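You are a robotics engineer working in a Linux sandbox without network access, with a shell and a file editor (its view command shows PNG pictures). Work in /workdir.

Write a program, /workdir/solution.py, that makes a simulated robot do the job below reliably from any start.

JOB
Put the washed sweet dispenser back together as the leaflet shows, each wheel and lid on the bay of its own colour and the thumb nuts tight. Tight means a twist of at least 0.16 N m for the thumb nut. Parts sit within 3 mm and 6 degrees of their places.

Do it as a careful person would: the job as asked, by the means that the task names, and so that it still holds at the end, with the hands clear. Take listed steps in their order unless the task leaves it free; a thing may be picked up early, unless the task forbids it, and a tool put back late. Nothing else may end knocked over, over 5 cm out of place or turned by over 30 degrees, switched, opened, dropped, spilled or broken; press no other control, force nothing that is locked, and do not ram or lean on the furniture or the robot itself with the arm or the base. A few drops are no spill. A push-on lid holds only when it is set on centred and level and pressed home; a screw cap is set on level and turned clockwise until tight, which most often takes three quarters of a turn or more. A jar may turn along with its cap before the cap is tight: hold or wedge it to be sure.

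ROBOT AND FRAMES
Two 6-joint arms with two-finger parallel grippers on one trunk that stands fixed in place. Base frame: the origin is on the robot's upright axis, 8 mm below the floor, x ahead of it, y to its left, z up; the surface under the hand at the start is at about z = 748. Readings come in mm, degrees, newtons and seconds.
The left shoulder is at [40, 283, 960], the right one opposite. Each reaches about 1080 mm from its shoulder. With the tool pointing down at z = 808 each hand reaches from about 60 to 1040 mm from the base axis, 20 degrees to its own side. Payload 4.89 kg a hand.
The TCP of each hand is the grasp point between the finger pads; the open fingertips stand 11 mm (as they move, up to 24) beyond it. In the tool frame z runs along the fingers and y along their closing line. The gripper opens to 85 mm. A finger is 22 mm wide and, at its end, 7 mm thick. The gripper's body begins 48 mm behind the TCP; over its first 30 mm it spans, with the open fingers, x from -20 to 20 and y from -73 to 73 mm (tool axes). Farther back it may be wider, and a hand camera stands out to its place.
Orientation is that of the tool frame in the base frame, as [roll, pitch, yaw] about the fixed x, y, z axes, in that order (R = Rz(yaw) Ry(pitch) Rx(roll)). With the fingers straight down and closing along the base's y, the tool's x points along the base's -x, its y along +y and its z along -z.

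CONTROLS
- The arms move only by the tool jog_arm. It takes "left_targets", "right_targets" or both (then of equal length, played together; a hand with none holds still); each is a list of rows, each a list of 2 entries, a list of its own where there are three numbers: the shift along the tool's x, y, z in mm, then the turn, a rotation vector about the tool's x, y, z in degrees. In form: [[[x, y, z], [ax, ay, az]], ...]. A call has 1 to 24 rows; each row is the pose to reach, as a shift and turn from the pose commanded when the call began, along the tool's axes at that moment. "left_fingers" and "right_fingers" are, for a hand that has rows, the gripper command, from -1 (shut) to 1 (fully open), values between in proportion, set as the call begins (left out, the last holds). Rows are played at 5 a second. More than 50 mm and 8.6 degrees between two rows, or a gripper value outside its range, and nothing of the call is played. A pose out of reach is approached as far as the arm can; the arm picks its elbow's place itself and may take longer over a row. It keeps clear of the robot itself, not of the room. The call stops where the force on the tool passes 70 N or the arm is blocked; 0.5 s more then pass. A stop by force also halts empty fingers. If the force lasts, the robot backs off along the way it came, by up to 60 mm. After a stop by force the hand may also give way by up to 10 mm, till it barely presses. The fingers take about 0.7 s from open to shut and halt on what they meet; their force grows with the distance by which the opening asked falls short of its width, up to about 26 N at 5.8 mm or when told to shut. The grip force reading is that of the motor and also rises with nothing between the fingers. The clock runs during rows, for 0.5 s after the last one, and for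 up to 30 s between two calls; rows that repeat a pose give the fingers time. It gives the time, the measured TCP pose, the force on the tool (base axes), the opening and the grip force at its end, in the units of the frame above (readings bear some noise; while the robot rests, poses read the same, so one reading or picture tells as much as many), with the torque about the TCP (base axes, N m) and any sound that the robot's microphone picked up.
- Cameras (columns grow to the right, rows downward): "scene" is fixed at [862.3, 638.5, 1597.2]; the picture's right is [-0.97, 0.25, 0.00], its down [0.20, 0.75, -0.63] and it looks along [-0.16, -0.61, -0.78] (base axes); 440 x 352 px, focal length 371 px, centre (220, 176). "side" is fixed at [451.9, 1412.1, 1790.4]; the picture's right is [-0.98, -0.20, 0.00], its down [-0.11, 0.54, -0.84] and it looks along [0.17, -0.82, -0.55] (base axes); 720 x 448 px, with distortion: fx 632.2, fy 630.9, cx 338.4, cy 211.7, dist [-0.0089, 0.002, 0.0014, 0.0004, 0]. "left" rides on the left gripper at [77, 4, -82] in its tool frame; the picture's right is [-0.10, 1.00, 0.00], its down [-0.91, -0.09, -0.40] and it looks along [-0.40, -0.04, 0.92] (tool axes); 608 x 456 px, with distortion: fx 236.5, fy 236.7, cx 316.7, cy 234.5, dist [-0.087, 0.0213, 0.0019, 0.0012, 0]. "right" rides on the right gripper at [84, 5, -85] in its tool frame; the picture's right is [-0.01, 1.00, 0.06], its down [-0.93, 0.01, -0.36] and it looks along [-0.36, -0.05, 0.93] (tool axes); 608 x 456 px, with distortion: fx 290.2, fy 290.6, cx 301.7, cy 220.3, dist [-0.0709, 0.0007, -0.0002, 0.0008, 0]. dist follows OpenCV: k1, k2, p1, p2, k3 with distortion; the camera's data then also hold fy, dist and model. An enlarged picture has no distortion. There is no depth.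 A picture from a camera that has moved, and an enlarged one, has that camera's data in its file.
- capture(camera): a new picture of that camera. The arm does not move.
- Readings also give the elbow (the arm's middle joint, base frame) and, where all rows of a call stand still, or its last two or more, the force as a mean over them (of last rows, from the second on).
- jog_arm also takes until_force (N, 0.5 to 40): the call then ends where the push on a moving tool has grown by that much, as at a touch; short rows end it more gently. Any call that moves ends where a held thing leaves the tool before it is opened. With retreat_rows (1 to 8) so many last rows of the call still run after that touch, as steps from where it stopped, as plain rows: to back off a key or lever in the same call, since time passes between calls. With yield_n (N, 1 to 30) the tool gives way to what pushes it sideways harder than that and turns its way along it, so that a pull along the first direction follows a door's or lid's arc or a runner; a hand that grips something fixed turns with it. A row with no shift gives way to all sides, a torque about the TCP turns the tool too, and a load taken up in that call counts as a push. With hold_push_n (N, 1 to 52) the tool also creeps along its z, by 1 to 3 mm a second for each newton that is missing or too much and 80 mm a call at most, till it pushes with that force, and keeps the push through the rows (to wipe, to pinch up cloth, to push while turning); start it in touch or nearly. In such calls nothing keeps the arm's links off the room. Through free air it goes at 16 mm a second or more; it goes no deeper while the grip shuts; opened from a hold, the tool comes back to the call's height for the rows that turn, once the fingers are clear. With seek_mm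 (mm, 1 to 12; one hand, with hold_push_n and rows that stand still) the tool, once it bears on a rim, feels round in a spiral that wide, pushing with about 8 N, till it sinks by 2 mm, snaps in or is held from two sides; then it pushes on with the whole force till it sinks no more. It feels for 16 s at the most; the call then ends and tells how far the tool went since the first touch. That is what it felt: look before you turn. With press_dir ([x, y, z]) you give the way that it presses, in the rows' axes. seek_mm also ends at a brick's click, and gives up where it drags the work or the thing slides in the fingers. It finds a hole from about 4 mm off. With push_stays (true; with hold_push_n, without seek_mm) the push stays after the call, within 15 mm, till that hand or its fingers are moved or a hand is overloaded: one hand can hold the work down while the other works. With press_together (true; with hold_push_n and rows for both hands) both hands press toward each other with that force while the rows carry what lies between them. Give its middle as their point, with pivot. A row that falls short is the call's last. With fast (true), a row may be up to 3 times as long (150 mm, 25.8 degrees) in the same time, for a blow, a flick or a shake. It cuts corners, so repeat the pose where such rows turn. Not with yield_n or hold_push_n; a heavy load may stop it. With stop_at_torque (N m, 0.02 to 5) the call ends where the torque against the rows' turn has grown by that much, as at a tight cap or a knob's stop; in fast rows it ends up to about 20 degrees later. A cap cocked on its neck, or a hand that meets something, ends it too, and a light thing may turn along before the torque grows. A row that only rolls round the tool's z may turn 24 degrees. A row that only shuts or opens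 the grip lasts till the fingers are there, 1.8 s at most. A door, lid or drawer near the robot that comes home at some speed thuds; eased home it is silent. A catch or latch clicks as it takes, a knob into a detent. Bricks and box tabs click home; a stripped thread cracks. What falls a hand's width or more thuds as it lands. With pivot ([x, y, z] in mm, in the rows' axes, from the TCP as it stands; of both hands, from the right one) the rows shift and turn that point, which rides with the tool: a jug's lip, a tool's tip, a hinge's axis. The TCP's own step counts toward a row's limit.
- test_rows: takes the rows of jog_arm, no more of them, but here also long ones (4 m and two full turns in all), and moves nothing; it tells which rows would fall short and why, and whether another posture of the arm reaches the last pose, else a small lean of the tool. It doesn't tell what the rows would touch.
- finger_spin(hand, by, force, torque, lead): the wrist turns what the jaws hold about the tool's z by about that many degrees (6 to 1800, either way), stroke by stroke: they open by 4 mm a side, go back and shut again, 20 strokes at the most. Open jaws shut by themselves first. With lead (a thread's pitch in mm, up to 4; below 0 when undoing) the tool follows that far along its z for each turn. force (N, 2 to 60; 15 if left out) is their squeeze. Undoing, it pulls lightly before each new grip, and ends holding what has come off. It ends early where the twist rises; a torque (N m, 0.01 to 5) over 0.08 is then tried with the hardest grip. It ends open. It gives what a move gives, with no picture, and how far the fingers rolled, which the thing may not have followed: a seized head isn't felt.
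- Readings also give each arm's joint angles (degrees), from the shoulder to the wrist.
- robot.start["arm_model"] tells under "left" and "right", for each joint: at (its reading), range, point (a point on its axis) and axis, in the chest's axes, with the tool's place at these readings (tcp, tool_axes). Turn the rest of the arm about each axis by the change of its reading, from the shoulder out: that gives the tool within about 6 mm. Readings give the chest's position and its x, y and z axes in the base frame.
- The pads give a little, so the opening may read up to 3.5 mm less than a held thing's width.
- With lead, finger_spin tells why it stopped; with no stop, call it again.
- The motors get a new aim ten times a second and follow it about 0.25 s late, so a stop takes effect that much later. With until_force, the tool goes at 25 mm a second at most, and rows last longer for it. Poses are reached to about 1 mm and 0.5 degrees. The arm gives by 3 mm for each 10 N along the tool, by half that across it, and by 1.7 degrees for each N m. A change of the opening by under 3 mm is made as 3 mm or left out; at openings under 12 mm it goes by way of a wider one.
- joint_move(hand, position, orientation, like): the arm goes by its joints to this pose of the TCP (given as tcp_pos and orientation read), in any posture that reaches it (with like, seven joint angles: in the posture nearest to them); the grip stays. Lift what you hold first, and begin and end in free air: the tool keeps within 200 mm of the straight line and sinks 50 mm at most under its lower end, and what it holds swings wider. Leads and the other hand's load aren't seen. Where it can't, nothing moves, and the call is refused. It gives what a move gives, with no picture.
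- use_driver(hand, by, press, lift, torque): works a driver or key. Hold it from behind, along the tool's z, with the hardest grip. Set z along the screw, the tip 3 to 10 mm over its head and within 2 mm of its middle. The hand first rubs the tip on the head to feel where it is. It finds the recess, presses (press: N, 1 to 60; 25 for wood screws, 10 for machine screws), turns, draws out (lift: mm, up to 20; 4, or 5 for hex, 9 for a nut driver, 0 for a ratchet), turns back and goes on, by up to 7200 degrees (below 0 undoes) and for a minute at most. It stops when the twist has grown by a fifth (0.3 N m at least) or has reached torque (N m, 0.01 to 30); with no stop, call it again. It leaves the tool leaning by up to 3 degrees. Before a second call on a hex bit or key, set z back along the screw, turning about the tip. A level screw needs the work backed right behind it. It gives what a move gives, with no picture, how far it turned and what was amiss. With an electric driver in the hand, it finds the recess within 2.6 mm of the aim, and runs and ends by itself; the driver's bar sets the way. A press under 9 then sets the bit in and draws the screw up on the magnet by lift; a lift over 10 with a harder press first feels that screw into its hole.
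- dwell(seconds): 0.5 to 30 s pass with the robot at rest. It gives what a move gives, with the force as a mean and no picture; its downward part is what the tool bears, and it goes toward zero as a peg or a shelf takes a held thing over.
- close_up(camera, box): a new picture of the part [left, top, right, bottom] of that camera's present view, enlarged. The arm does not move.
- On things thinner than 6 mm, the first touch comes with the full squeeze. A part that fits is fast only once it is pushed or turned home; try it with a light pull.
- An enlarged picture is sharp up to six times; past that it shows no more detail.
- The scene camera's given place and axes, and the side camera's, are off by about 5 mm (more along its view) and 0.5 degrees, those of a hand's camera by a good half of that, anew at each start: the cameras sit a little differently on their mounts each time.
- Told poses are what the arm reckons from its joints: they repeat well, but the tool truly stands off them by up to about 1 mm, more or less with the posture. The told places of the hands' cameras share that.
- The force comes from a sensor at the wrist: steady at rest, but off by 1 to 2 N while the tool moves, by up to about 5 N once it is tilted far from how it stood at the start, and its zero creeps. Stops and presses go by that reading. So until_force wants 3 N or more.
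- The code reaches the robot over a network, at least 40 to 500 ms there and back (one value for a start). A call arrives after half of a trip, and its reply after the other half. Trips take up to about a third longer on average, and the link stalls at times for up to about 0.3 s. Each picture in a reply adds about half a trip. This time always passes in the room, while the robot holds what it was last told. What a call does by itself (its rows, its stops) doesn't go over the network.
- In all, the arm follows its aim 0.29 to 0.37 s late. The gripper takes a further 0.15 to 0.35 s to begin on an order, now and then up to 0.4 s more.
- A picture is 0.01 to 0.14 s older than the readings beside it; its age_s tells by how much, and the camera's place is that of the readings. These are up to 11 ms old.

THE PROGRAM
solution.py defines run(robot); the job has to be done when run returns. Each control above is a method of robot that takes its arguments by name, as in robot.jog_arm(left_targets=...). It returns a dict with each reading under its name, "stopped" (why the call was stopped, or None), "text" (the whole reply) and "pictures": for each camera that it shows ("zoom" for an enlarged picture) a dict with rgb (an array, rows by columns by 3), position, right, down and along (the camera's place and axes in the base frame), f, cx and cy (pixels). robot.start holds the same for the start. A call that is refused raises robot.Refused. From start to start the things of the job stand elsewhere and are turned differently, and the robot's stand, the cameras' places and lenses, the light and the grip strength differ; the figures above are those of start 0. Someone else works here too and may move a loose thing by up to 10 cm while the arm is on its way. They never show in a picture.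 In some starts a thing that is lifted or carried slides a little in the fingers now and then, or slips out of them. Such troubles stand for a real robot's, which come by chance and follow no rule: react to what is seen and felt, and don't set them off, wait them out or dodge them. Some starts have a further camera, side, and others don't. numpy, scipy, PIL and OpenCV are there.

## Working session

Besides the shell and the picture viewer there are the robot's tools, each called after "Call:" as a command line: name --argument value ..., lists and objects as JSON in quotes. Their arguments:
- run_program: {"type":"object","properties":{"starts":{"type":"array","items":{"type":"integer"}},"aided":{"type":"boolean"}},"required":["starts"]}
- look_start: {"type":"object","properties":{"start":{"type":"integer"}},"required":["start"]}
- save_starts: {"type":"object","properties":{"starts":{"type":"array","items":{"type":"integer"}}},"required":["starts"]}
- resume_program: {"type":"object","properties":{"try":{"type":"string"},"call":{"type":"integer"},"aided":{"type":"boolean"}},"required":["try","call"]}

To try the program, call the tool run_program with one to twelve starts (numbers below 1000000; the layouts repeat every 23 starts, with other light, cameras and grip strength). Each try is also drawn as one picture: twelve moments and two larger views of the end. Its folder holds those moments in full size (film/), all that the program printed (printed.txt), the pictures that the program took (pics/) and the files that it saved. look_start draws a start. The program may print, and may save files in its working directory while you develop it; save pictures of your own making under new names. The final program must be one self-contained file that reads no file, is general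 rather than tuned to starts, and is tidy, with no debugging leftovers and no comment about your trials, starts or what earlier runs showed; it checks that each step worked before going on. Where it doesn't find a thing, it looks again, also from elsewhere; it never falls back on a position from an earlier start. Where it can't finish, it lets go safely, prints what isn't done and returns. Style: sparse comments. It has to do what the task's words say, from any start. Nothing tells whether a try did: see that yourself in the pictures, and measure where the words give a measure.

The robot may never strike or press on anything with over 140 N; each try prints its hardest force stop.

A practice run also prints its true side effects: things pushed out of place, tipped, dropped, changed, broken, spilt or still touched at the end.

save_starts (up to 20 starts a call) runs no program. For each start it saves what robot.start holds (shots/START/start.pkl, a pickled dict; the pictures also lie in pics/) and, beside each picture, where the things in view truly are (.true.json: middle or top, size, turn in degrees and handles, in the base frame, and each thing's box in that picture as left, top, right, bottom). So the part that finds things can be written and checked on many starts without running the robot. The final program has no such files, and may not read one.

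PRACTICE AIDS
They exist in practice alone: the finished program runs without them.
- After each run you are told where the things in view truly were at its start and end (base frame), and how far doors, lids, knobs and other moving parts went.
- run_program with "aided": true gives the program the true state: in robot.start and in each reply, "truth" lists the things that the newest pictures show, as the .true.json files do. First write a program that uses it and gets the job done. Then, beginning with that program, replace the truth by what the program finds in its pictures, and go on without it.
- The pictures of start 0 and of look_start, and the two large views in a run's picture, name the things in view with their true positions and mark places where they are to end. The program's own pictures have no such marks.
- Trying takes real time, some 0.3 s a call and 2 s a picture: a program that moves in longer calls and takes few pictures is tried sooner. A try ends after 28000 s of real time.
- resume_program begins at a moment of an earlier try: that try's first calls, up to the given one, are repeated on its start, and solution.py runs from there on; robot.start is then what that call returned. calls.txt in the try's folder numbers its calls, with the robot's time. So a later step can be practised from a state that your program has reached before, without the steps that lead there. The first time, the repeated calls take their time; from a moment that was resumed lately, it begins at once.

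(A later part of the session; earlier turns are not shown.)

```bash
cd /workdir && cat src/e_fit.py src/f_parts.py
```

```text
# ---------------------------------------------------------------- fitting outlines to edges

TINTS = {"red": (1, -0.5, -0.5), "yellow": (0.5, 0.5, -1), "green": (-0.5, 1, -0.5)}


def circle(centre, radius, count):
    """Edge samples: points, and directions along the edge with the inside on their left."""
    out = level(np.arange(count) * 360.0 / count)
    return np.stack([centre + radius * out, np.cross(UP, out)])


def polygon(corners, step, closed=True):
    corners = np.array(corners, float)
    sides = []
    for a, b in list(zip(corners, np.roll(corners, -1, 0)))[:None if closed else -1]:
        count = max(2, int(np.linalg.norm(b - a) / step))
        points = a + (b - a) * (0.08 + 0.84 * (np.arange(count)[:, None] + 0.5) / count)
        sides.append(np.stack([points, np.broadcast_to(unit(b - a), points.shape)]))
    return np.concatenate(sides, 1)


def in_picture(view, points, along):
    """Pixels of edge samples, and the normals that point to their outside."""
    uv = view.project(points)
    run = unit(view.project(points + 0.5 * along) - uv)
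    return uv, np.stack([-run[..., 1], run[..., 0]], -1)


def nearest_edges(view, uv, normal, reach, tint=None):
    """The strongest step within reach of each pixel; with a tint, the step out of that colour."""
    offsets = np.arange(-reach - 1.5, reach + 1.6, 0.5)
    run = np.stack([normal[:, 1], -normal[:, 0]], -1)
    profile = 0
    for aside in (-1.0, 0.0, 1.0):
        spots = ((uv + aside * run)[:, None] + offsets[:, None] * normal[:, None]).astype(np.float32)
        profile = profile + cv2.remap(view.smooth, spots[..., 0], spots[..., 1], cv2.INTER_LINEAR) / 3
    steps = profile[:, :-4] - profile[:, 4:]
    strength = np.linalg.norm(steps, axis=-1)
    if tint is not None:
        strength = np.where(tint.any(1)[:, None], np.einsum("nsc,nc->ns", steps, tint), strength)
    rows = np.arange(len(uv))
    best = np.argmax((strength * (1 - 0.5 * (offsets[2:-2] / (reach + 1)) ** 2))[:, 1:-1], 1) + 1
    before, peak, after = (strength[rows, best + k] for k in (-1, 0, 1))
    shift = offsets[best + 2] + 0.25 * ((after - before) / np.maximum(2 * peak - before - after, 1e-6)).clip(-2, 2)
    found = (peak > 2.5 + 0.02 * profile.mean((1, 2))) & (peak > 0.97 * np.maximum(before, after))
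    return uv + shift[:, None] * normal, found & view.shows(uv, reach + 2)


def fit_edges(views, outline, start, spread, reaches):
    """Adjusts parameters till outline(x), for each view (pixels, normals, tints), lies on edges.

    Gives them with the share of the samples in view that found their edge.
    """
    x = np.array(start, float)
    for reach in reaches:
        drawn = outline(x)
        matches = [nearest_edges(view, *line[:2], reach, line[2]) for view, line in zip(views, drawn)]

        def misses(trial):
            return np.concatenate([((now[0] - edge) * line[1]).sum(1)[found]
                                   for now, line, (edge, found) in zip(outline(trial), drawn, matches)] + [(trial - start) / spread])

        result = least_squares(misses, x, loss="cauchy", f_scale=max(0.4, reach / 4), x_scale=spread, max_nfev=12)
        x = result.x
    shown = sum(view.shows(line[0], reach + 2).sum() for view, line in zip(views, drawn))
    return x, (abs(result.fun[:-len(x)]) < 1.0).sum() / max(shown, 0.5 * sum(len(line[0]) for line in drawn))


def dispenser_edges(eye, colours, whole):
    """Edge samples and their tints, as seen from eye in the dispenser's frame."""
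    edges, tints = [], []

    def add(samples, tint=(0, 0, 0)):
        edges.append(samples)
        tints.extend([tint] * samples.shape[1])

    for bay, colour in enumerate(colours):
        y = bay_y(bay)
        ring = circle(np.array([0, y, RING_TOP]), RING_RADIUS, 48)
        wall_shows = (unit(eye - ring[0]) * np.cross(ring[1], UP)).sum(1) > 0.08
        add(ring[:, ~wall_shows], TINTS[colour])
        if whole:
            aside = ROD_RADIUS * unit(np.cross(UP, eye - [ROD_X, y, 0]))
            for side in (-1, 1):
                add(polygon(np.array([[ROD_X, y, BLOCK_TOP], [ROD_X, y, ROD_TOP - 8]]) + side * aside, 8, False))
    if whole:
        add(polygon([[x, y, BLOCK_TOP] for x, y in ((BLOCK_FRONT, -BLOCK_END), (BLOCK_BACK, -BLOCK_END),
                                                    (BLOCK_BACK, BLOCK_END), (BLOCK_FRONT, BLOCK_END))], 9))
    return np.concatenate(edges, 1), np.array(tints, float)


def calibrate(views, base, colours):
    """The dispenser's frame and the hand camera's slip that explain all views together."""
    x, share = np.r_[base.origin, base.yaw, base.scale, np.zeros(6)], 0.0
    spread = np.array([30, 30, 30, 10, 0.1, 3, 3, 3, 0.4, 0.4, 0.4])
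    for whole, reaches in ((False, (22, 14, 8, 4)), (True, (4, 3, 2))):
        models = [dispenser_edges(Frame(x[:3], x[3], x[4]).local(view.origin), colours, whole) for view in views]

        def outline(trial):
            frame = Frame(trial[:3], trial[3], trial[4])
            return [(*in_picture(View(view.picture, trial[5:]), frame.at(points), along @ turned(frame.yaw).T), tints)
                    for view, ((points, along), tints) in zip(views, models)]

        x, share = fit_edges(views, outline, x, spread, reaches)
    return Frame(x[:3], x[3], x[4]), x[5:], share


# ---------------------------------------------------------------- seeing the parts

# Sections (radius, z) of the round parts; the nut's rim has twelve flats.
SECTIONS = {
    "cup": [(0, 0), (21, 0), (23.85, 36), (20.6, 36), (18.3, 4), (0, 4)],
    "wheel": [(8.2, 0), (30.7, 0), (30.7, 19.1), (8.2, 19.1), (5, 14.3), (5, 4.8)],
    "hopper": [(8.2, 0), (30.2, 0), (30.2, 90.3), (28, 90.3), (26.8, 5.3), (5, 5.3)],
    "lid": [(8.2, 0), (25, 0), (26.3, 7.3), (30.7, 7.3), (30.7, 16.9), (14.8, 24.3), (5, 24.3), (5, 5)],
    "nut": [(6, 0), (9.6, 0), (9.6, 5.3), (15.4, 5.3), (15.4, 17.1), (4.4, 17.1), (4.4, 2)],
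}
POCKET_CIRCLE, POCKET_RADIUS = 18.55, 6.7
# The spout is two prisms along y: (outline in x and z, half width).
SPOUT = [([(21.5, 0), (24.5, 0), (24.5, 33.8), (21.5, 33.8)], 16.35),
         ([(-13, 0), (21.5, 0), (21.5, 31.7), (1.9, 31.7), (-13, 18.9)], 10.9)]
FACES = {"wheel": (27.5, 19), "lid": (23, 20.5), "nut": (10, 17), "spout": (7, 28), "cup": (22, 36), "hopper": (18, 5)}
LOOKS_ALIKE = {"spout": 360, "wheel": 120, "nut": 30}  # after this turn a part looks the same
ON_TABLE = np.eye(6)[[0, 1, 5]]


def sides(outline):
    return zip(outline, outline[1:] + outline[:1])


def within(outline, x, z):
    crossings = [((z0 > z) != (z1 > z)) & (x < x0 + (x1 - x0) * (z - z0) / (z1 - z0))
                 for (x0, z0), (x1, z1) in sides(outline) if z0 != z1]
    return np.logical_xor.reduce(crossings)


def inside(kind, points):
    x, y, z = np.moveaxis(points, -1, 0)
    if kind == "spout":
        return np.any([(abs(y) < half) & within(outline, x, z) for outline, half in SPOUT], 0)
    return within(SECTIONS[kind], np.hypot(x, y) + 0.05, z)


@lru_cache(maxsize=None)
def creases(kind, step):
    """Samples of a part's sharp edges, in its own frame."""
    def rim(centre, radius):
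        if kind == "nut" and radius > 10:
            return polygon(centre + radius / np.cos(np.radians(15)) * level(np.arange(15, 360, 30.0)), step)
        return circle(centre, radius, max(8, int(6 * radius / step)))

    if kind == "spout":
        edges = [polygon([(x, y, z) for x, z in outline], step) for outline, half in SPOUT for y in (-half, half)]
        edges += [polygon([(x, -half, z), (x, half, z)], step, False) for outline, half in SPOUT for x, z in outline]
    else:
        edges = [rim(z * UP, radius) for radius, z in SECTIONS[kind] if radius]
    if kind == "wheel":
        edges += [rim(POCKET_CIRCLE * out + z * UP, POCKET_RADIUS)
                  for out in level(np.arange(0, 360, 120.0)) for z in (0, KINDS[kind].height)]
    return np.concatenate(edges, 1)


def outline_points(part, scale):
    return part.foot + scale * creases(part.kind, 12.0)[0] @ part.axes.T


def part_edges(part, eye, scale, step):
    """Samples of the edges that show from eye, in the part's own frame."""
    eye = (eye - part.foot) @ part.axes / scale
    edges = [creases(part.kind, step)]
    for (r0, z0), (r1, z1) in sides(SECTIONS.get(part.kind, [])):
        if z1 > z0 and part.kind != "nut":
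            grazing = (r0 + (r1 - r0) * (eye[2] - z0) / (z1 - z0)) / (np.hypot(*eye[:2]) + 1e-6)
            if abs(grazing) < 0.9:
                edges += [polygon([r0 * out + z0 * UP, r1 * out + z1 * UP], step, False)
                          for out in level(heading_of(eye) + np.degrees(np.arccos(grazing)) * np.array([-1, 1]))]
    points, along = edges = np.concatenate(edges, 1)
    sight = unit(eye - points)
    shown = abs((sight * along).sum(1)) < 0.97
    if part.kind != "hopper":
        shown &= ~inside(part.kind, points + np.r_[0.6, 1.5:66:1.5][:, None, None] * sight).any(0)
    return scale * edges[:, shown]


def edge_support(view, part, scale, shifts=np.zeros((1, 3)), blur=0.0):
    """How well the picture's edges follow those of the part at each shift, from 0 to 1."""
    points, along = part_edges(part, view.origin, scale, 2.0 if blur < 1 else 5.0) @ part.axes.T
    _, normal = in_picture(view, part.foot + points, along)
    uv = view.project((part.foot + shifts)[:, None] + points)
    shown = view.shows(uv)
    col, row = np.moveaxis(np.where(shown[..., None], uv + 0.5, 0).astype(int), -1, 0)
    found = view.grain(max(blur / view.pixel_size(part.middle(scale)), 0.5))[row, col]
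    a, b = normal.T
    match = (found[..., 0] * (a * a - b * b) + found[..., 1] * 2 * a * b) * shown
    return match.sum(-1) / np.maximum(shown.sum(-1), 0.75 * len(points))


def fit_part(view, part, scale, freedoms=ON_TABLE, reach=2.0):
    """The part moved along freedoms (rows of a shift and a turn) till its outline lies on edges."""
    edges = part_edges(part, view.origin, scale, 2.0)

    def outline(x):
        trial = part.moved(x @ freedoms, scale)
        points, along = edges @ trial.axes.T
        return [(*in_picture(view, trial.foot + points, along), None)]

    pixel = view.pixel_size(part.middle(scale))
    reaches = [max(round(share * reach / pixel), 2) for share in (1, 0.6, 0.3)]
    x, _ = fit_edges([view], outline, np.zeros(len(freedoms)), np.full(len(freedoms), 5.0), reaches)
    fitted = part.moved(x @ freedoms, scale)
    return replace(fitted, score=edge_support(view, fitted, scale)[0])


def face_colours(view, part, scale, shifts=np.zeros((1, 3))):
    """How red, yellow, green, dark and glaring the part's face is at each shift."""
    radius, z = FACES[part.kind]
    face = scale * circle(z * UP, radius, 8)[0] @ part.axes.T
    rgb, seen = view.sample((part.foot + shifts)[:, None] + face)
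    dark = rgb.max(-1) < 0.85 * np.median(view.rgb[::8, ::8, 2])
    return (np.stack([*colourness(rgb), dark, rgb[..., 0] > 235], -1) * seen[..., None]).sum(1) / np.maximum(seen.sum(1), 1)[:, None]


def colour_suits(kind, colours):
    strongest = colours[:, :3].max(1)
    return {"spout": (colours[:, 3] > 0.6) & (strongest < 0.3), "nut": colours[:, 1] + colours[:, 4] > 0.3,
            "wheel": strongest > 0.25, "lid": strongest > 0.25}.get(kind, strongest < 0.4)


def settle_on(view, part, scale, reach):
    """The best place and yaw for the part within reach of where it is taken to be."""
    shifts = grid(*[np.arange(-reach, reach + 0.1, 1.5)] * 2, [0])
    trials = [part.moved(np.r_[0, 0, 0, 0, 0, turn], scale) for turn in np.arange(0, LOOKS_ALIKE.get(part.kind, 10), 10.0)]
    support = np.array([edge_support(view, trial, scale, shifts, 1.0) for trial in trials])
    turn, shift = np.unravel_index(np.argmax(support), support.shape)
    return fit_part(view, replace(trials[turn], foot=trials[turn].foot + shifts[shift]), scale, reach=1.5)


def sightings(view, kind, scale, spots):
    """The likeliest parts of a kind that the picture shows at some of the spots."""
    spots = spots[view.shows(view.project(spots))]
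    support = np.zeros(len(spots))
    cells = (spots[:, :2] // 120) @ [1, 1000]
    for cell in np.unique(cells):
        here = np.flatnonzero(cells == cell)
        part = Part(kind, spots[here].mean(0))
        here = here[colour_suits(kind, face_colours(view, part, scale, spots[here] - part.foot))]
        for yaw in np.arange(0, LOOKS_ALIKE.get(kind, 20), 20.0) if len(here) else ():
            support[here] = np.maximum(support[here], edge_support(view, replace(part, yaw=yaw), scale, spots[here] - part.foot, 1.5))
    found = []
    while len(found) < 6 and support.max(initial=0) > 0.07:
        foot = spots[np.argmax(support)]
        support[np.linalg.norm(spots - foot, axis=1) < 25] = 0
        part = settle_on(view, Part(kind, foot), scale, 3.0)
        if kind in ("wheel", "lid"):
            part.colour = COLOURS[np.argmax(face_colours(view, part, scale)[0, :3])]
        found.append(part)
    return found


def distinct(found, scale):
    """The sightings that are proven and don't overlap a better one; the top of a lid looks like a nut."""
    kept = []
    for part in sorted(found, key=lambda part: (part.kind == "nut", KINDS[part.kind].proof - part.score)):
        if part.score > KINDS[part.kind].proof and not any(overlap(part, other, scale) for other in kept):
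            kept.append(part)
    return kept


def overlap(part, other, scale):
    apart = np.linalg.norm((part.middle(scale) - other.middle(scale))[:2])
    return apart < 0.6 * scale * (KINDS[part.kind].radius + KINDS[other.kind].radius)


def find_in_hand(view, part, scale, axes):
    """The held part after any slide along the pads and turn between them."""
    x, y, z = axes.T
    slides = grid(*[np.arange(-12, 12.1, 1.0)] * 2)
    turns = np.arange(-24, 24.1, 3.0)
    trials = [part.moved(np.r_[0, 0, 0, turn * y], scale) for turn in turns]
    support = np.array([edge_support(view, trial, scale, slides @ [x, z], 0.7) for trial in trials])
    support *= 1 - 0.012 * np.hypot(np.linalg.norm(slides, axis=1), turns[:, None] / 2)
    turn, slide = np.unravel_index(np.argmax(support), support.shape)
    freedoms = np.array([np.r_[x, 0, 0, 0], np.r_[z, 0, 0, 0], np.r_[0, 0, 0, y], np.r_[0.3 * y, 0, 0, 0]])
    unmoved = fit_part(view, part, scale, freedoms, 1.5)
    slid = fit_part(view, replace(trials[turn], foot=trials[turn].foot + slides[slide] @ [x, z]), scale, freedoms, 1.5)
    best = slid if slid.score > 1.1 * unmoved.score else unmoved
    return replace(best, foot=best.foot - ((best.foot - part.foot) @ y) * y)
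```

```bash
cd /workdir && cat src/g_bench.py src/h_plan.py
```

```text
# ---------------------------------------------------------------- the bench

# Where the hands look on the mat (x, y), and from how far, in each round of a search.
SURVEYS = [((-185, 90), (-260, -60, 150, 360), 470), ((-240, -50, 160), (-290, -150, 50, 270), 420),
           ((-200, -20, 200), (-320, -190, 0, 200, 420), 380)]


class Bench:
    """What is known of the room, and the ways to move and look about in it."""

    def __init__(self, robot):
        self.robot, self.rng = robot, np.random.default_rng(0)
        self.arms = [Arm(robot, side) for side in ("right", "left")]
        self.parts, self.clutter, self.surveyed, self.busy = [], [], False, None
        views = [View(picture) for camera, picture in robot.start["pictures"].items() if camera != "side"]
        _, base, colours = max((find_rings(view, USUAL_TABLE_Z) for view in views), key=lambda found: found[0])
        self.base, self.colours = face_front(views, base, colours)
        self.mat = find_mat(views, self.base)
        self.leaflet = find_leaflet(views, self.mat)
        self.room_views = []

    @property
    def table(self):
        return self.base.origin[2]

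    @property
    def scale(self):
        return self.base.scale

    def by_nearness(self):
        return sorted(self.arms, key=lambda arm: np.linalg.norm(arm.model.shoulder - self.mat.at([0, 80, 0])))

    def obstacles(self, arm, without=None, alone=False):
        room = Obstacles(self.table)
        if not alone:
            room.balls = next(other for other in self.arms if other is not arm).spheres() + [0, 0, 0, 25]
        room.box(self.mat, (MAT_HALF[0] + 110, -1500, -800), (1200, 1500, 1500))
        room.box(self.mat, (-500, -1500, -800), (800, -950, 1500))
        room.box(self.mat, (70, 470, 0), (500, 1500, 300))
        if not self.surveyed:
            room.box(self.mat, (-330, -400, 0), (500, 1500, 270))
            room.box(self.mat, (200, -400, 0), (500, 1500, 310))
            return room
        for low, high in self.clutter:
            room.box(self.mat, low, high)
        side = LEAFLET_HALF_WIDTH + 5
        room.box(self.leaflet, (-4, -side, -20), (110, side, LEAFLET_SLANT + 10), Rotation.from_euler("y", LEAFLET_LEAN, degrees=True))
        base = arm.base or self.base
        room.box(base, (-34, -BLOCK_END - 2, 0), (BLOCK_FRONT, BLOCK_END + 2, RING_TOP))
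        room.box(base, (BLOCK_FRONT, -BLOCK_END, 0), (BLOCK_BACK, BLOCK_END, BLOCK_TOP))
        for y in map(bay_y, range(3)):
            room.box(base, (RAIL_FRONT, y - RAIL_SIDE, 38), (BLOCK_FRONT, y + RAIL_SIDE, RAIL_TOP))
            room.post(base.at([ROD_X, y, ROD_TOP]), ROD_RADIUS)
        for part in self.parts:
            kind = KINDS[part.kind]
            if part is without:
                continue
            if part.kind == "spout":
                room.box(Frame(part.foot, part.yaw, base.scale), (-13.5, -16.5, 0), (24.5, 16.5, kind.height))
            else:
                room.post(part.foot + kind.height * base.scale * UP, kind.radius * base.scale)
        return room

    def travel(self, arm, goal, without=None, opening=None):
        hand = arm.shape() if opening is None else np.concatenate([arm.shape(), arm.model.hand(opening, opening)])
        room = self.obstacles(arm, without)
        room.floor += KINDS["hopper"].height * self.scale - TIGHT
        arm.follow(find_path(arm.model, room, arm.pose, goal, hand, self.rng, arm.grasp and self.mat), opening)

    def park(self, arm):
        x, y = grid(np.arange(300, 451, 30.0), arm.model.shoulder[1] * np.arange(0.7, 1.4, 0.1)).T
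        poses = np.c_[x, y, np.full(len(x), self.table + 430), np.full(len(x), 180.0), np.zeros(len(x))]
        cost = pose_costs(arm.model, self.obstacles(arm), poses, arm.shape(), least=25) + (x - abs(y)) / 100
        goal = poses[np.argmin(cost)]
        if np.linalg.norm(arm.position - goal[:3]) > 10:
            self.travel(arm, goal)

    def take_turn(self, arm):
        """Gets the other arm out of the way; an arm's camera is calibrated on its first turn."""
        if self.busy is not arm:
            self.park(next(other for other in self.arms if other is not arm))
            self.busy = arm
        if arm.base is None:
            self.calibrate(arm)

    def outlooks(self, arm, point, distance, room):
        """Poses with a view of the point, their lines of sight and their costs."""
        poses, sights = arm.aimed(point, distance, grid(np.arange(0, 360, 20.0), np.arange(-35, 66, 10.0)))
        cost = pose_costs(arm.model, room, poses, arm.shape(), least=ROOMY + 4)
        keep = np.isfinite(cost) & (sights[:, 2] < -0.55)
        return poses[keep], sights[keep], cost[keep]

    def calibrate(self, arm):
        centre, room = self.base.at([35, 0, 70]), self.obstacles(arm)
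        found = [self.outlooks(arm, centre, distance, room) for distance in (330, 400, 480)]
        poses, sights, cost = (np.concatenate(column) for column in zip(*found))
        poses = np.concatenate([poses + np.c_[aside * tool_axes(poses)[..., 1], 0 * poses[:, :2]] for aside in (-170, 0, 170)])
        axes = tool_axes(poses)
        eyes = poses[:, :3] + axes @ arm.eye
        local = unit(self.base.local(eyes) - [0, 0, PLATE_TOP])
        usable = (pose_costs(arm.model, room, poses, arm.shape(), least=ROOMY + 4) < 6) & (local[:, 0] < 0.2) & (local[:, 2] > 0.68)
        poses, axes, eyes = poses[usable], axes[usable], eyes[usable]
        if len(poses) < 10:
            raise Trouble(f"the {arm.side} hand has no view of the dispenser")
        # Each view tells of the dispenser's place, the camera's shift and the scale; take those that tell most.
        effects = np.concatenate([np.broadcast_to(np.eye(3), axes.shape), -axes, (eyes - centre)[..., None] / 400], -1)
        lessons, known, chosen = effects.transpose(0, 2, 1) @ effects, 0.01 * np.eye(7), []
        for _ in range(6):
            best = np.argmin(np.trace(np.linalg.inv(known + lessons), axis1=1, axis2=2))
            known = known + lessons[best]
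            chosen.append(arm.model.unwound(poses[best]))
        views = []
        for pose in sorted(chosen, key=lambda pose: pose[3], reverse=chosen[0][3] < 0):
            self.travel(arm, pose)
            views.append(arm.zoom(centre, 150))
        base = self.base
        if not self.surveyed:
            score, base, colours = max((find_rings(view, base.origin[2]) for view in views[1::2]), key=lambda found: found[0])
            if abs(wrap(base.yaw - self.base.yaw)) > 90:
                base, colours = replace(base, yaw=base.yaw + 180), colours[::-1]
            self.colours = colours
        base, slip, share = calibrate(views, base, self.colours)
        if share < 0.4:
            raise Trouble("the dispenser was not found")
        arm.base, arm.slip = base, slip
        if not self.surveyed:
            self.base = base
            self.mat.origin[2] = self.table
            self.room_views += [View(view.picture, slip, view.hidden) for view in views]

    def look_down(self, arm, point, distance, radius, shun=()):
        """A picture of the point from as high above it as the arm gets, not along the shunned lines of sight."""
        poses, sights, cost = self.outlooks(arm, point, distance, self.obstacles(arm))
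        if not len(poses):
            return None
        poses = np.array([arm.model.unwound(pose) for pose in poses])
        cost = cost / 3 + 25 * (1 + sights[:, 2]) + pose_gap(poses, arm.model.unwound(arm.pose)) / 300
        for sight in shun:
            cost += 10 * (sights @ sight > 0.93)
        self.travel(arm, poses[np.argmin(cost)])
        return arm.zoom(point, radius)

    def spot(self, view, near=None):
        """Sightings of loose parts in a view: on the mat and just beside it, or only near a point."""
        spots = self.mat.at(grid(np.arange(-300, 300, 3.0), np.arange(-360, 470, 3.0), [0]))
        if near is not None:
            spots = spots[np.linalg.norm(spots - near, axis=1) < 170]
        view.hide(self.base.at(grid([-34, BLOCK_BACK], [-BLOCK_END, BLOCK_END], [0])))
        view.hide(self.base.at(grid([BLOCK_FRONT, BLOCK_BACK], [-BLOCK_END, BLOCK_END], [BLOCK_TOP])))
        for part in self.parts:
            if part.bay is not None:
                view.hide(outline_points(part, self.scale))
        x, y, _ = self.base.local(spots).T
        free = (x < -44) | (x > BLOCK_BACK + 10) | (abs(y) > BLOCK_END + 10)
        x, y, _ = self.leaflet.local(spots).T
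        free &= (x < -10) | (abs(y) > LEAFLET_HALF_WIDTH + 10)
        return [part for kind in STEPS if self.open_bays(kind) for part in sightings(view, kind, self.scale, spots[free])]

    def open_bays(self, kind):
        return [bay for bay in range(3) if not any(part.kind == kind and part.bay == bay for part in self.parts)]

    def take_stock(self, found):
        """Takes the best sightings as the loose parts; true if none is missing."""
        wanted = [(kind, self.colours[bay] if kind in ("wheel", "lid") else None) for kind in STEPS for bay in self.open_bays(kind)]
        self.parts = [part for part in self.parts if part.bay is not None]
        for part in distinct(found, self.scale):
            if (part.kind, part.colour) in wanted:
                wanted.remove((part.kind, part.colour))
                self.parts.append(part)
        return not wanted

    def survey(self):
        """Finds all loose parts afresh, looking again from other places while any is missing."""
        arms, found = self.by_nearness(), []
        for round_, (xs, ys, distance) in enumerate(SURVEYS):
            arm, views = arms[round_ % 2], []
            self.take_turn(arm)
            for row, x in enumerate(xs):
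                views += [self.look_down(arm, self.mat.at([x, y, 0]), distance, 185) for y in ys[::(-1) ** row]]
            views = [view for view in views if view]
            if not self.surveyed:
                self.mat = find_mat(views, self.base)
                self.leaflet = find_leaflet(views + self.room_views, self.mat)
            found += [part for view in views for part in self.spot(view)]
            complete = self.take_stock(found)
            if round_ == 0:
                self.clutter, self.surveyed = find_clutter(views, self.mat, self.parts), True
            if complete:
                return


# ---------------------------------------------------------------- choosing grips

HEADINGS, TILTS = np.arange(0, 360, 10.0), np.arange(-36, 67, 6.0)
SYMMETRY = {"spout": 360, "wheel": 120}  # the other parts may end turned any way
FLATS = {"spout": 180, "nut": 30}  # the pads meet flat faces at these headings
PICK_PLAY, RELEASE_PLAY = 16.0, 10.0  # the fingers open this much wider than the part
HOVER, LEAD_IN = 100.0, 20.0
DETOUR_COST = 25.0


@dataclass
class Move:
    cost: float
    arm: Arm = None
    grip: float = 0.0  # the tool's heading against the part's yaw
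    tilt: float = 0.0
    part: Part = None
    goal: Part = None


def grip_poses(part, scale, headings, tilts):
    kind, lean = KINDS[part.kind], np.radians(tilts)
    poses = np.c_[np.zeros((len(tilts), 3)), part.yaw + np.asarray(headings), tilts]
    height = kind.pad_low * scale + 11 * (np.cos(lean) + abs(np.sin(lean)))
    poses[:, :3] = part.foot + height[:, None] * UP - (fingertip(kind.width * scale) - 11) * tool_axes(poses)[..., 2]
    return poses


def seat_of(kind, bay, base):
    x, z, yaw = KINDS[kind].seat
    return Part(kind, base.at([x, bay_y(bay), z]), base.yaw + yaw, bay=bay)


def rise_over(place, scale):
    kind = KINDS[place.kind]
    if place.bay is None:
        return HOVER
    return max(kind.mouth * scale + LEAD_IN, HOVER) - kind.seat[1] * scale


def grip_costs(arm, room, place, every=10):
    """The cost of each grip (heading by tilt) on a part that stands at a place."""
    scale = arm.base.scale
    width = KINDS[place.kind].width * scale
    headings, tilts = grid(HEADINGS, TILTS).T
    tried = headings % every == 0
    hand = arm.model.hand(width, width + (PICK_PLAY if place.bay is None else RELEASE_PLAY))
    cost = np.full(len(tilts), np.inf)
    cost[tried] = pose_costs(arm.model, room, grip_poses(place, scale, headings[tried], tilts[tried]), hand, rise_over(place, scale))
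    cost += (tilts / 36) ** 2 + 2 * (tilts < -20)
    if place.kind == "nut" and place.bay is not None:
        cost += 20 * (tilts != 0)
    return cost.reshape(len(HEADINGS), len(TILTS))


def best_move(arm, part, picks, goal, puts, symmetry):
    apart = HEADINGS[None] - HEADINGS[:, None]
    swing = np.where(apart % symmetry == 0, abs(wrap(apart + goal.yaw - part.yaw)) / 90, np.inf)
    cost = picks[:, None] + puts[None] + swing[..., None]
    pick, put, tilt = np.unravel_index(np.argmin(cost), cost.shape)
    goal = replace(goal, yaw=goal.yaw + apart[pick, put])
    return Move(cost[pick, put, tilt], arm, HEADINGS[pick], TILTS[tilt], part, goal)


def free_spots(bench, part):
    """Places on the mat with room round them, the handiest first."""
    spots = bench.mat.at(grid(np.arange(-250, 200, 20.0), np.arange(-310, 311, 20.0), [0.0]))
    spots[:, 2] = bench.table
    room = bench.obstacles(bench.arms[0], part, alone=True)
    radius = KINDS[part.kind].radius
    gaps = room.gaps(np.c_[spots + 12 * UP, np.full(len(spots), radius)][:, None])[:, 1:].min(1)
    reach = np.min([np.linalg.norm(spots - arm.model.shoulder, axis=1) for arm in bench.arms], 0)
    merit = np.where(gaps > 14, np.minimum(gaps, 45) - np.maximum(reach - 720, 0) / 5, -np.inf)
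    chosen = []
    while np.isfinite(merit.max()) and len(chosen) < 14:
        chosen.append(spots[np.argmax(merit)])
        merit[np.linalg.norm(spots - chosen[-1], axis=1) < 60] = -np.inf
    return chosen


def detour(bench, part, picks, puts):
    """The best move to a spot from which another grip takes the part on; its cost is that of both."""
    alike = (HEADINGS[None] - HEADINGS[:, None]) % SYMMETRY.get(part.kind, 10) == 0
    onward = {arm: np.where(alike[..., None], cost[None], np.inf).min(1) for arm, cost in puts.items()}
    flats = np.where(HEADINGS % FLATS.get(part.kind, 10) == 0, 0, np.inf)[:, None]
    best = Move(np.inf)
    for tried, spot in enumerate(free_spots(bench, part)):
        there = {arm: grip_costs(arm, bench.obstacles(arm, part, alone=True), Part(part.kind, spot)) for arm in puts}
        for turn, yaw in enumerate(HEADINGS):
            costs = {arm: np.roll(cost, -turn, 0) for arm, cost in there.items()}
            second = min((costs[arm] + flats + onward[arm]).min() for arm in puts)
            for arm in picks:
                move = best_move(arm, part, picks[arm], Part(part.kind, spot, yaw), costs[arm], 360)
                best = min(best, replace(move, cost=move.cost + second), key=lambda move: move.cost)
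        if best.cost < 4 * tried:
            break
    return best


def next_move(bench, kind, bays):
    """The next part to move: to its seat, or to a spot from which a grip reaches the seat."""
    rooms = {arm: bench.obstacles(arm, alone=True) for arm in bench.arms if arm.base is not None}
    parts = [part for part in bench.parts if part.kind == kind and part.bay is None]
    picks = {part: {arm: grip_costs(arm, room, part, FLATS.get(kind, 10)) for arm, room in rooms.items()} for part in parts}
    puts = {bay: {arm: grip_costs(arm, room, seat_of(kind, bay, arm.base)) for arm, room in rooms.items()} for bay in bays}
    moves = {(part, bay): min((best_move(arm, part, picks[part][arm], seat_of(kind, bay, arm.base), puts[bay][arm], SYMMETRY.get(kind, 10))
                               for arm in rooms), key=lambda move: move.cost + (move.arm is not bench.busy))
             for part in parts for bay in bays if part.colour in (None, bench.colours[bay])}
    count = min(len(parts), len(bays))
    plans = [list(zip(some, order)) for some in combinations(parts, count) for order in permutations(bays, count)]
    plan = min(plans, key=lambda plan: sum(min(moves[pair].cost, 2 * DETOUR_COST) if pair in moves else 1e3 for pair in plan))
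    for part, bay in sorted((pair for pair in plan if pair in moves), key=lambda pair: moves[pair].cost):
        best = moves[part, bay]
        if best.cost > DETOUR_COST:
            best = min(best, detour(bench, part, picks[part], puts[bay]), key=lambda move: move.cost + 8 * (move is not best))
        if np.isfinite(best.cost):
            return best
    raise Trouble(f"no grip takes a {kind} to its place")
```

```bash
cd /workdir && cat src/i_work.py src/y_run.py tmp/x_trace.py tmp/src.py tmp/t_plan.py tmp/fake.py
```

```text
# ---------------------------------------------------------------- handling the parts

DEPTH_PLAY = 2.8  # a part that stops this near its seat's height is home
THREAD_PITCH, THREAD_RUN, TIGHT_TORQUE = 1.25, 8.3, 0.26
RETRY_SHIFTS = ((0, 0), (0, 0), (-1.5, 0), (1.5, 0), (0, 1.5), (0, -1.5))


def check_grip(arm):
    expected = KINDS[arm.grasp.kind].width * arm.base.scale
    if abs(arm.width - expected) > 4:
        raise Trouble(f"the {arm.grasp.kind} is not in the fingers")


def pick(bench, move):
    arm, part, scale = move.arm, move.part, bench.scale
    kind = KINDS[part.kind]

    def grip():
        return grip_poses(part, scale, [move.grip], [move.tilt])[0]

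    bench.travel(arm, raised(grip(), HOVER), opening=kind.width * scale + PICK_PLAY)
    for seen in distinct(bench.spot(arm.zoom(part.foot, 170), part.foot), scale):
        if not any(overlap(seen, known, scale) for known in bench.parts):
            raise Trouble(f"a {seen.kind} has been moved")
    if not arm.line(raised(grip(), kind.height - kind.pad_low + 12), step=10, rest=2, until_force=6):
        raise Trouble(f"something is in the way of the {part.kind}")
    seen = settle_on(arm.zoom(part.middle(scale), 85), part, scale, 6.0)
    turn = wrap(seen.yaw - part.yaw, LOOKS_ALIKE.get(part.kind, 1e-6))
    if seen.score < 0.8 * kind.proof or abs(turn) > 16:
        raise Trouble(f"the {part.kind} is not where it was")
    part.foot, part.yaw = seen.foot, part.yaw + turn
    if not arm.line(np.r_[grip()[:2], arm.position[2], grip()[3:]], grip(), step=10, rest=2, until_force=6):
        raise Trouble(f"the fingers met something by the {part.kind}")
    arm.fingers(0)
    arm.hold(part)
    arm.grasp.foot[1] = 0.0
    check_grip(arm)
    bench.parts.remove(part)
    arm.line(raised(grip(), 10), raised(grip(), HOVER), step=15)
    check_grip(arm)


def look_in_hand(arm):
    part, scale = arm.held(), arm.base.scale
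    seen = find_in_hand(arm.zoom(part.middle(scale), 70), part, scale, arm.axes)
    if seen.score > 0.55 * KINDS[part.kind].proof:
        arm.hold(seen)


def placing_pose(arm, goal, heading):
    """The tool's pose that stands the held part upright at the goal."""
    up = arm.grasp.axes[:, 2]
    pose = np.r_[0, 0, 0, heading, np.degrees(np.arctan2(up[0], -up[2]))]
    pose[:3] = goal.foot - tool_axes(pose) @ arm.grasp.foot
    return pose


def lower(bench, arm, goal, heading):
    """Sets the held part down by touch, till it stops at the goal's height."""
    scale, kind = bench.scale, KINDS[goal.kind]
    ahead, left, _ = np.c_[turned(arm.base.yaw).T, np.zeros((3, 2))]
    rise = rise_over(goal, scale)
    seated = goal.bay is not None
    stop = THREAD_RUN * scale if seated and goal.kind == "nut" else 0.0
    bench.travel(arm, raised(placing_pose(arm, goal, heading), rise))
    for forward, aside in RETRY_SHIFTS:
        check_grip(arm)
        look_in_hand(arm)
        pose = placing_pose(arm, goal, heading)
        entry = pose + forward * ahead + aside * left - 1.5 * ahead * (seated and goal.kind == "spout")
        mouth = max((kind.mouth - kind.seat[1] - 12) * scale, stop) if seated else 0.0
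        arm.settle(raised(entry, rise))
        arm.line(raised(entry, mouth), raised(pose + forward * ahead + aside * left, stop - 5), step=10, until_force=7)
        check_grip(arm)
        if arm.stopped and abs(arm.position[2] - pose[2] - stop) < DEPTH_PLAY:
            return
        arm.line(raised(entry, rise), step=10, rest=1)
    raise Trouble(f"the {goal.kind} did not go into its place")


def let_go(bench, arm, goal):
    arm.fingers(KINDS[goal.kind].width * bench.scale + RELEASE_PLAY)
    bench.parts.append(replace(goal, colour=arm.grasp.colour))
    arm.grasp = None
    arm.line(raised(arm.pose, rise_over(goal, bench.scale)), step=15)


def tighten(arm):
    for _ in range(3):
        arm.read(arm.robot.finger_spin(hand=arm.side, by=1440, force=15, torque=TIGHT_TORQUE, lead=THREAD_PITCH))
        if "rose to the torque" in arm.text:
            return
    raise Trouble("the nut did not get tight")


def carry_out(bench, move):
    arm, goal = move.arm, move.goal
    bench.take_turn(arm)
    pick(bench, move)
    lower(bench, arm, goal, goal.yaw + move.grip)
    if goal.kind == "nut" and goal.bay is not None:
        tighten(arm)
    let_go(bench, arm, goal)


def back_off(bench):
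    """Frees the working hand and lifts it clear; what it still holds is set down on the mat."""
    arm = bench.busy
    if arm.grasp and arm.width > 10 and arm.held().foot[2] > bench.table + 5:
        hand = arm.model.hand(arm.width, arm.width + RELEASE_PLAY)
        options = [(Part(arm.grasp.kind, spot), heading) for spot in free_spots(bench, arm.grasp) for heading in HEADINGS]
        poses = np.array([placing_pose(arm, *option) for option in options])
        goal, heading = options[np.argmin(pose_costs(arm.model, bench.obstacles(arm), poses, hand, HOVER))]
        lower(bench, arm, goal, heading)
        let_go(bench, arm, goal)
    elif arm.grasp:
        arm.fingers(arm.width + RELEASE_PLAY)
        arm.grasp = None
    arm.line(raised(arm.pose, max(bench.table + HOVER + 25 - arm.position[2], 0)), step=10)


# ---------------------------------------------------------------- the job

def assemble(bench):
    for arm in bench.arms:
        arm.line(raised(arm.pose, max(USUAL_TABLE_Z + 345 - arm.position[2], 0)))
    for arm in bench.by_nearness()[::-1]:
        bench.take_turn(arm)
    bench.survey()
    setbacks = 0
    for kind in STEPS:
        while bench.open_bays(kind):
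            try:
                carry_out(bench, next_move(bench, kind, bench.open_bays(kind)))
            except Trouble as trouble:
                setbacks += 1
                if setbacks > 8:
                    raise
                print(f"Looking again: {trouble}.")
                back_off(bench)
                bench.survey()


def run(robot):
    bench = Bench(robot)
    try:
        assemble(bench)
    except (Trouble, robot.Refused) as trouble:
        print(f"Stopped: {trouble}.")
        back_off(bench)
    for arm in bench.arms:
        bench.park(arm)
    missing = [f"{kind} of the {bench.colours[bay]} bay" for kind in STEPS for bay in bench.open_bays(kind)]
    print("Not done: " + ", ".join(missing) if missing else "The dispenser is assembled.")


# ---- dev tracing
import time, re, pickle, traceback, builtins
np.set_printoptions(suppress=True, linewidth=200, precision=1)
TR = open('trace.txt', 'w'); ST = dict(n=0, t=0, truth=None, bench=None); REC = []
def tr(*a): builtins.print(f"[{ST['n']} {ST['t']:.0f}s]", *a, file=TR, flush=True)
def print(*a): tr('PRINT', *a); builtins.print(f"[{ST['n']}]", *a)
USUAL = ('time_s', 'tcp_pos', 'orientation', 'contact_force', 'mean force', 'wrist_torque', 'width', 'gripper_force', 'joint angles', 'elbow', 'chest', 'truth', 'picture')
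class Spy:
    def __init__(s, r): s.r, s.start, s.Refused = r, r.start, r.Refused
    def __getattr__(s, name):
        def call(**kw):
            ST['n'] += 1
            rep = getattr(s.r, name)(**kw); ST['t'] = rep.get('time_s', ST['t'])
            if rep.get('truth') and name == 'close_up': ST['truth'] = rep['truth']
            odd = [l for l in rep.get('text', '').split('\n') if l.strip() and not any(u in l.split(':')[0] for u in USUAL)]
            if name != 'close_up':
                side = kw.get('hand') or ('left' if 'left_targets' in kw else 'right')
                if odd or 'until_force' in kw or name != 'jog_arm' or side + '_fingers' in kw:
                    tr('  ', name, side[0], np.array(rep[side + '_tcp_pos']), 'F', np.array(rep[side + '_contact_force']), 'w', rep[side + '_width'], ' | '.join(odd)[:330])
            return rep
        return call
def near_truth(p, scale):
    T = ST['truth']
    if not T: return ''
    T = T['things'] if isinstance(T, dict) else T
    t = min(T, key=lambda t: np.linalg.norm(np.array(t['centre']) - p.middle(scale)))
    d = p.middle(scale) - t['centre']
    return f"err {d} tilt {t.get('tilt')} dyaw {wrap(p.yaw - t['yaw'], 30):.1f}" if np.linalg.norm(d) < 25 else ''
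def spy(name, before=None, after=None, owner=None):
    f = getattr(owner, name) if owner else globals()[name]
    def g(*a, **k):
        if before: before(*a, **k)
        r = f(*a, **k)
        if after: after(r, *a, **k)
        return r
    setattr(owner, name, g) if owner else globals().__setitem__(name, g)
def flat(p): return dict(kind=p.kind, foot=p.foot.copy(), yaw=p.yaw, colour=p.colour, score=p.score, bay=p.bay, lie=p.lie)
def state(b):
    fr = lambda f: f and (f.origin, f.yaw, f.scale)
    return dict(parts=[flat(p) for p in b.parts], base=fr(b.base), mat=fr(b.mat), leaflet=fr(b.leaflet), clutter=b.clutter, colours=b.colours,
                arms={a.side: (a.slip, fr(a.base), a.pose, a.width) for a in b.arms})
def on_move(b, m):
    REC.append(('move', ST['n'], state(b)))
    tr(f"MOVE {m.part.kind} {m.part.colour} {m.part.foot} -> {m.goal.bay} {m.goal.foot} {m.arm.side} grip {m.grip} tilt {m.tilt} cost {m.cost:.0f}")
spy('carry_out', on_move)
def on_hand(r, view, part, scale, axes):
    REC.append(('hand', ST['n'], flat(part), flat(r), scale, axes, np.packbits(view.hidden), view.origin, view.axes))
    tr('  in hand', part.kind, f'{r.score:.2f}', (r.middle(scale) - part.middle(scale)) @ axes, Rotation.from_matrix(axes.T @ r.axes @ part.axes.T @ axes).as_rotvec(degrees=True), near_truth(r, scale))
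spy('find_in_hand', after=on_hand)
def on_settle(r, view, part, scale, reach, *a):
    if reach > 3.5: tr('  seen', part.kind, f'{r.score:.2f}', r.foot - part.foot, near_truth(r, scale))
spy('settle_on', after=on_settle)
def on_lower(r, b, arm, goal, *a):
    h = arm.held(); tr('  down', goal.kind, (h.foot - goal.foot) @ turned(b.base.yaw))
spy('lower', after=on_lower)
def on_survey(r, b, *a, **k):
    ST['bench'] = b; REC.append(('survey', ST['n'], state(b)))
    tr('SURVEY', len(b.parts), b.base, f'leaflet {b.leaflet.scale:.2f}', ' '.join(f"{p.kind[0]}{p.score:.2f}" for p in b.parts if p.bay is None))
spy('survey', after=on_survey, owner=Bench)
plain_run = run
def run(robot):
    try: plain_run(Spy(robot))
    except Exception: print(traceback.format_exc()[-700:])
    finally:
        tr('cpu', time.process_time()); pickle.dump(REC, open('rec.pkl', 'wb')); b = ST['bench']
        if b: builtins.print('rods', [b.base.at([ROD_X, bay_y(i), 0])[:2].round().tolist() for i in range(3)], 'yaw', round(wrap(b.base.yaw - 90)), 'z', [round(seat_of(k, 0, b.base).middle(b.scale)[2]) for k in STEPS])
import sys,pickle,json,time,glob; sys.path.insert(0,'/workdir/tmp')
_files=sorted(glob.glob('/workdir/src/[a-z]_*.py'))
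open('/workdir/tmp/whole.py','w').write(''.join(open(f).read() for f in _files))
from whole import *
from mont import mont
np.set_printoptions(suppress=True,linewidth=200,precision=2)
def draw(view,uv,col=(255,0,255),im=None,k=1):
    if im is None: im=cv2.resize(view.rgb[...,::-1],None,fx=k,fy=k,interpolation=cv2.INTER_CUBIC)
    for p in np.reshape(uv,(-1,2)):
        if abs(p).max()<5000: cv2.circle(im,tuple((((p+.5)*k-.5)*8).round().astype(int).tolist()),8,col,-1,cv2.LINE_AA,3)
    return im
NAMES={'catch cup':'cup','spout':'spout','portion wheel':'wheel','hopper':'hopper','hopper lid':'lid','thumb nut':'nut'}
def truth(s):
    T={}
    for f in glob.glob(f'/workdir/shots/{s%23}/pics/*.true.json'):
        for t in json.load(open(f))['things']: T[(t['name'],tuple(t['centre']))]=t
    out=[]
    for t in T.values():
        k=NAMES[t['name']]; foot=np.array(t['centre'][:2]+t['foot_top_z'][:1]); yaw=t['yaw']
        if k=='spout': yaw+=90; foot=foot-5.5*level(np.array(yaw))
        out.append(Part(k,foot,yaw,score=t['size'][2]))
    return out
def runlog(s,run='008'): return pickle.load(open(f'/workdir/runs/{run}_start{s}/log.pkl','rb'))
S12=[0,1,2,3,4,5,7,9,10,11,13,17]
def unpack(pk,slip):
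    p,h=pk; p=dict(p); p['rgb']=cv2.imdecode(p['rgb'],1); return View(p,slip,cv2.imdecode(h,0))
def bright(rgb,g=.6): return (255*(rgb[...,::-1]/255.)**g).astype('u1')
from fake import *
import whole
cal=pickle.load(open('tmp/cal.pkl','rb')); rooms=pickle.load(open('tmp/rooms2.pkl','rb')); D=pickle.load(open('tmp/det.pkl','rb'))
def setup(s):
    r=Fake(s); b=Bench(r); T=truth(s); tz=np.mean([p.foot[2] for p in T]); hs=np.mean([p.score for p in T if p.kind=='hopper'])/90
    if s in rooms:
        b.base,b.mat,b.leaflet=[Frame(*f) for f in rooms[s]]; L=runlog(s); side,sv=L['survey']; V=[View(p,cal[s,side][1],h) for p,h in sv]
        T=[t for t in T if t.kind!='nut']+[p for p in distinct([Part(*f[1:]) for f in D[s]],b.scale) if p.kind=='nut'][:3]
        b.clutter=find_clutter(V,b.mat,T)
    else:
        o=r.start['pictures']['scene']['position']; d=b.base.origin+15*UP-o
        b.base=Frame(o+d*(tz+15-o[2])/d[2]-15*UP,b.base.yaw,hs); b.clutter=[((-300,370,0),(-30,1500,70)),((-30,400,0),(300,1500,70))]
        b.mat.origin[2]=b.leaflet.origin[2]=tz
    for p in T: p.foot[2]=b.table
    for a in b.arms: a.base=b.base
    b.parts=T; b.surveyed=True
    for k in ('wheel','lid'):
        for p,c in zip([p for p in T if p.kind==k],COLOURS):
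            m=[f[4] for f in D.get(s,[]) if f[1]==k and np.linalg.norm(f[2]-p.foot)<5]; p.colour=m[0] if m else c
    return r,b
if __name__=='__main__':
  for s in map(int,sys.argv[1:] or range(20)):
    r,b=setup(s); t=time.time(); out=[]
    for k in STEPS:
        for n in range(9):
            bays=b.open_bays(k)
            if not bays or not any(p.kind==k and p.bay is None for p in b.parts): break
            try: m=next_move(b,k,bays)
            except Trouble as e: out.append('FAIL-'+k); break
            b.busy=m.arm; b.parts.remove(m.part); b.parts.append(replace(m.goal,colour=m.part.colour))
            out.append(f"{m.part.kind[0]}{'*' if m.goal.bay is None else m.goal.bay}{m.arm.side[0].upper()}{m.tilt:.0f}:{m.cost:.0f}")
    print(s,round(time.time()-t),' '.join(out),flush=True)
# kinematic stand-in for the robot: checks planning and call limits offline
from src import *
class Fake:
    class Refused(Exception): pass
    def __init__(s,start):
        s.start=pickle.load(open(f'/workdir/shots/{start}/start.pkl','rb')); s.r={k:v for k,v in s.start.items() if k!='pictures'}; s.t=0; s.calls=0
    def jog_arm(s,**kw):
        for side in ('left','right'):
            rows=kw.get(side+'_targets')
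            if rows is None: continue
            assert len(rows)<=24
            p=np.array(s.r[side+'_tcp_pos']); R=Rotation.from_euler('xyz',s.r[side+'_orientation'],degrees=True)
            last=(np.zeros(3),Rotation.identity())
            for sh,rv in rows:
                q=Rotation.from_rotvec(rv,degrees=True)
                assert np.linalg.norm(sh-last[0])<=50 and np.degrees((last[1].inv()*q).magnitude())<=8.6,(sh,rv,last)
                last=(np.array(sh),q)
            s.r[side+'_tcp_pos']=p+R.apply(last[0]); s.r[side+'_orientation']=(R*last[1]).as_euler('xyz',degrees=True)
            if side+'_fingers' in kw: s.r[side+'_width']=(kw[side+'_fingers']+1)*42.5
            s.t+=len(rows)/5+0.8; s.calls+=1
        return dict(s.r)
    def close_up(s,camera,box):
        return dict(pictures=dict(zoom=dict(s.start['pictures'][camera])))
```

```bash
cd /workdir && ls runs/014_start2 runs/014_start2/film && tail -32 runs/014_start2/trace.txt | sed 's/[a-z]* joints allow a turn[^|]*|\?//g' | cut -c1-420; tail -12 runs/014_start2/calls.txt | cut -c1-250; ls runs/014_start2/pics | tail
```

```text
runs/014_start2:
calls.txt
film
film.png
pics
printed.txt
rec.pkl
solution.py
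trace.txt

runs/014_start2/film:
00_0s.png
01_46s.png
02_93s.png
03_142s.png
04_211s.png
05_298s.png
06_421s.png
07_585s.png
08_819s.png
09_960s.png
10_1157s.png
11_1380s.png
[423 1176s]    jog_arm l [ 709.6 -117.4 1018.8] F [ 0.5  0.1 -1.7] w 30.8 
[424 1178s]    jog_arm l [ 709.2 -117.4  995.7] F [ 0.7 -0.2  0.1] w 29.6  stopped in row 4 (left hand): the force on the tool changed by as much as was asked; the commanded pose now lies on the row's line, as far along as the tool got
[424 1178s]   down nut [ 0.3 -0.2 10.5]
[425 1243s]    finger_spin l [ 710.7 -116.7  996.6] F [ 0.5  0.5 -1. ] w 45.2 fingers rolled: 1020.0 | strokes: 7
[426 1308s]    finger_spin l [ 709.6 -117.6  997.1] F [ 0.6  0.  -0.4] w 45.2 fingers rolled: 900.0 | strokes: 6
[427 1372s]    finger_spin l [ 710.3 -116.6  996.7] F [-0.1  0.1 -0.1] w 45.2 fingers rolled: 900.0 | strokes: 6
[427 1372s] PRINT Looking again: the nut did not get tight.
[428 1378s]    jog_arm l [276.6  -8.7 867.1] F [ 0.6 -0.6 -0.5] w 45.2 
[428 1378s] PRINT Stopped: the nut is not in the fingers.
[429 1380s]    jog_arm l [276.8  -7.7 867.1] F [ 0.4 -0.1 -0.7] w 45.2 
[429 1380s] PRINT  handling of the above exception, another exception occurred:

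Traceback (most recent call last):
  File "solution.py", line 1508, in run
    try: plain_run(Spy(robot))
         ~~~~~~~~~^^^^^^^^^^^^
  File "solution.py", line 1440, in run
    back_off(bench)
    ~~~~~~~~^^^^^^^
  File "solution.py", line 1404, in back_off
    lower(bench, arm, goal, heading)
    ~~~~~^^^^^^^^^^^^^^^^^^^^^^^^^^^
  File "solution.py", line 1479, in g
    r = f(*a, **k)
  File "solution.py", line 1357, in lower
    check_grip(arm)
    ~~~~~~~~~~^^^^^
  File "solution.py", line 1301, in check_grip
    raise Trouble(f"the {arm.grasp.kind} is not in the fingers")
<run_path>.Trouble: the nut is not in the fingers

[429 1380s] cpu 68.514321592
418 1165.7 s jog_arm
419 1170.9 s jog_arm
420 1171.2 s close_up
421 1172.9 s jog_arm
422 1174.3 s jog_arm
423 1175.8 s jog_arm
424 1178.0 s jog_arm
425 1243.0 s finger_spin
426 1307.7 s finger_spin
427 1372.2 s finger_spin
428 1378.0 s jog_arm
429 1379.8 s jog_arm
445_zoom.json
445_zoom.png
452_zoom.json
452_zoom.png
463_zoom.json
463_zoom.png
466_zoom.json
466_zoom.png
472_zoom.json
472_zoom.png
```

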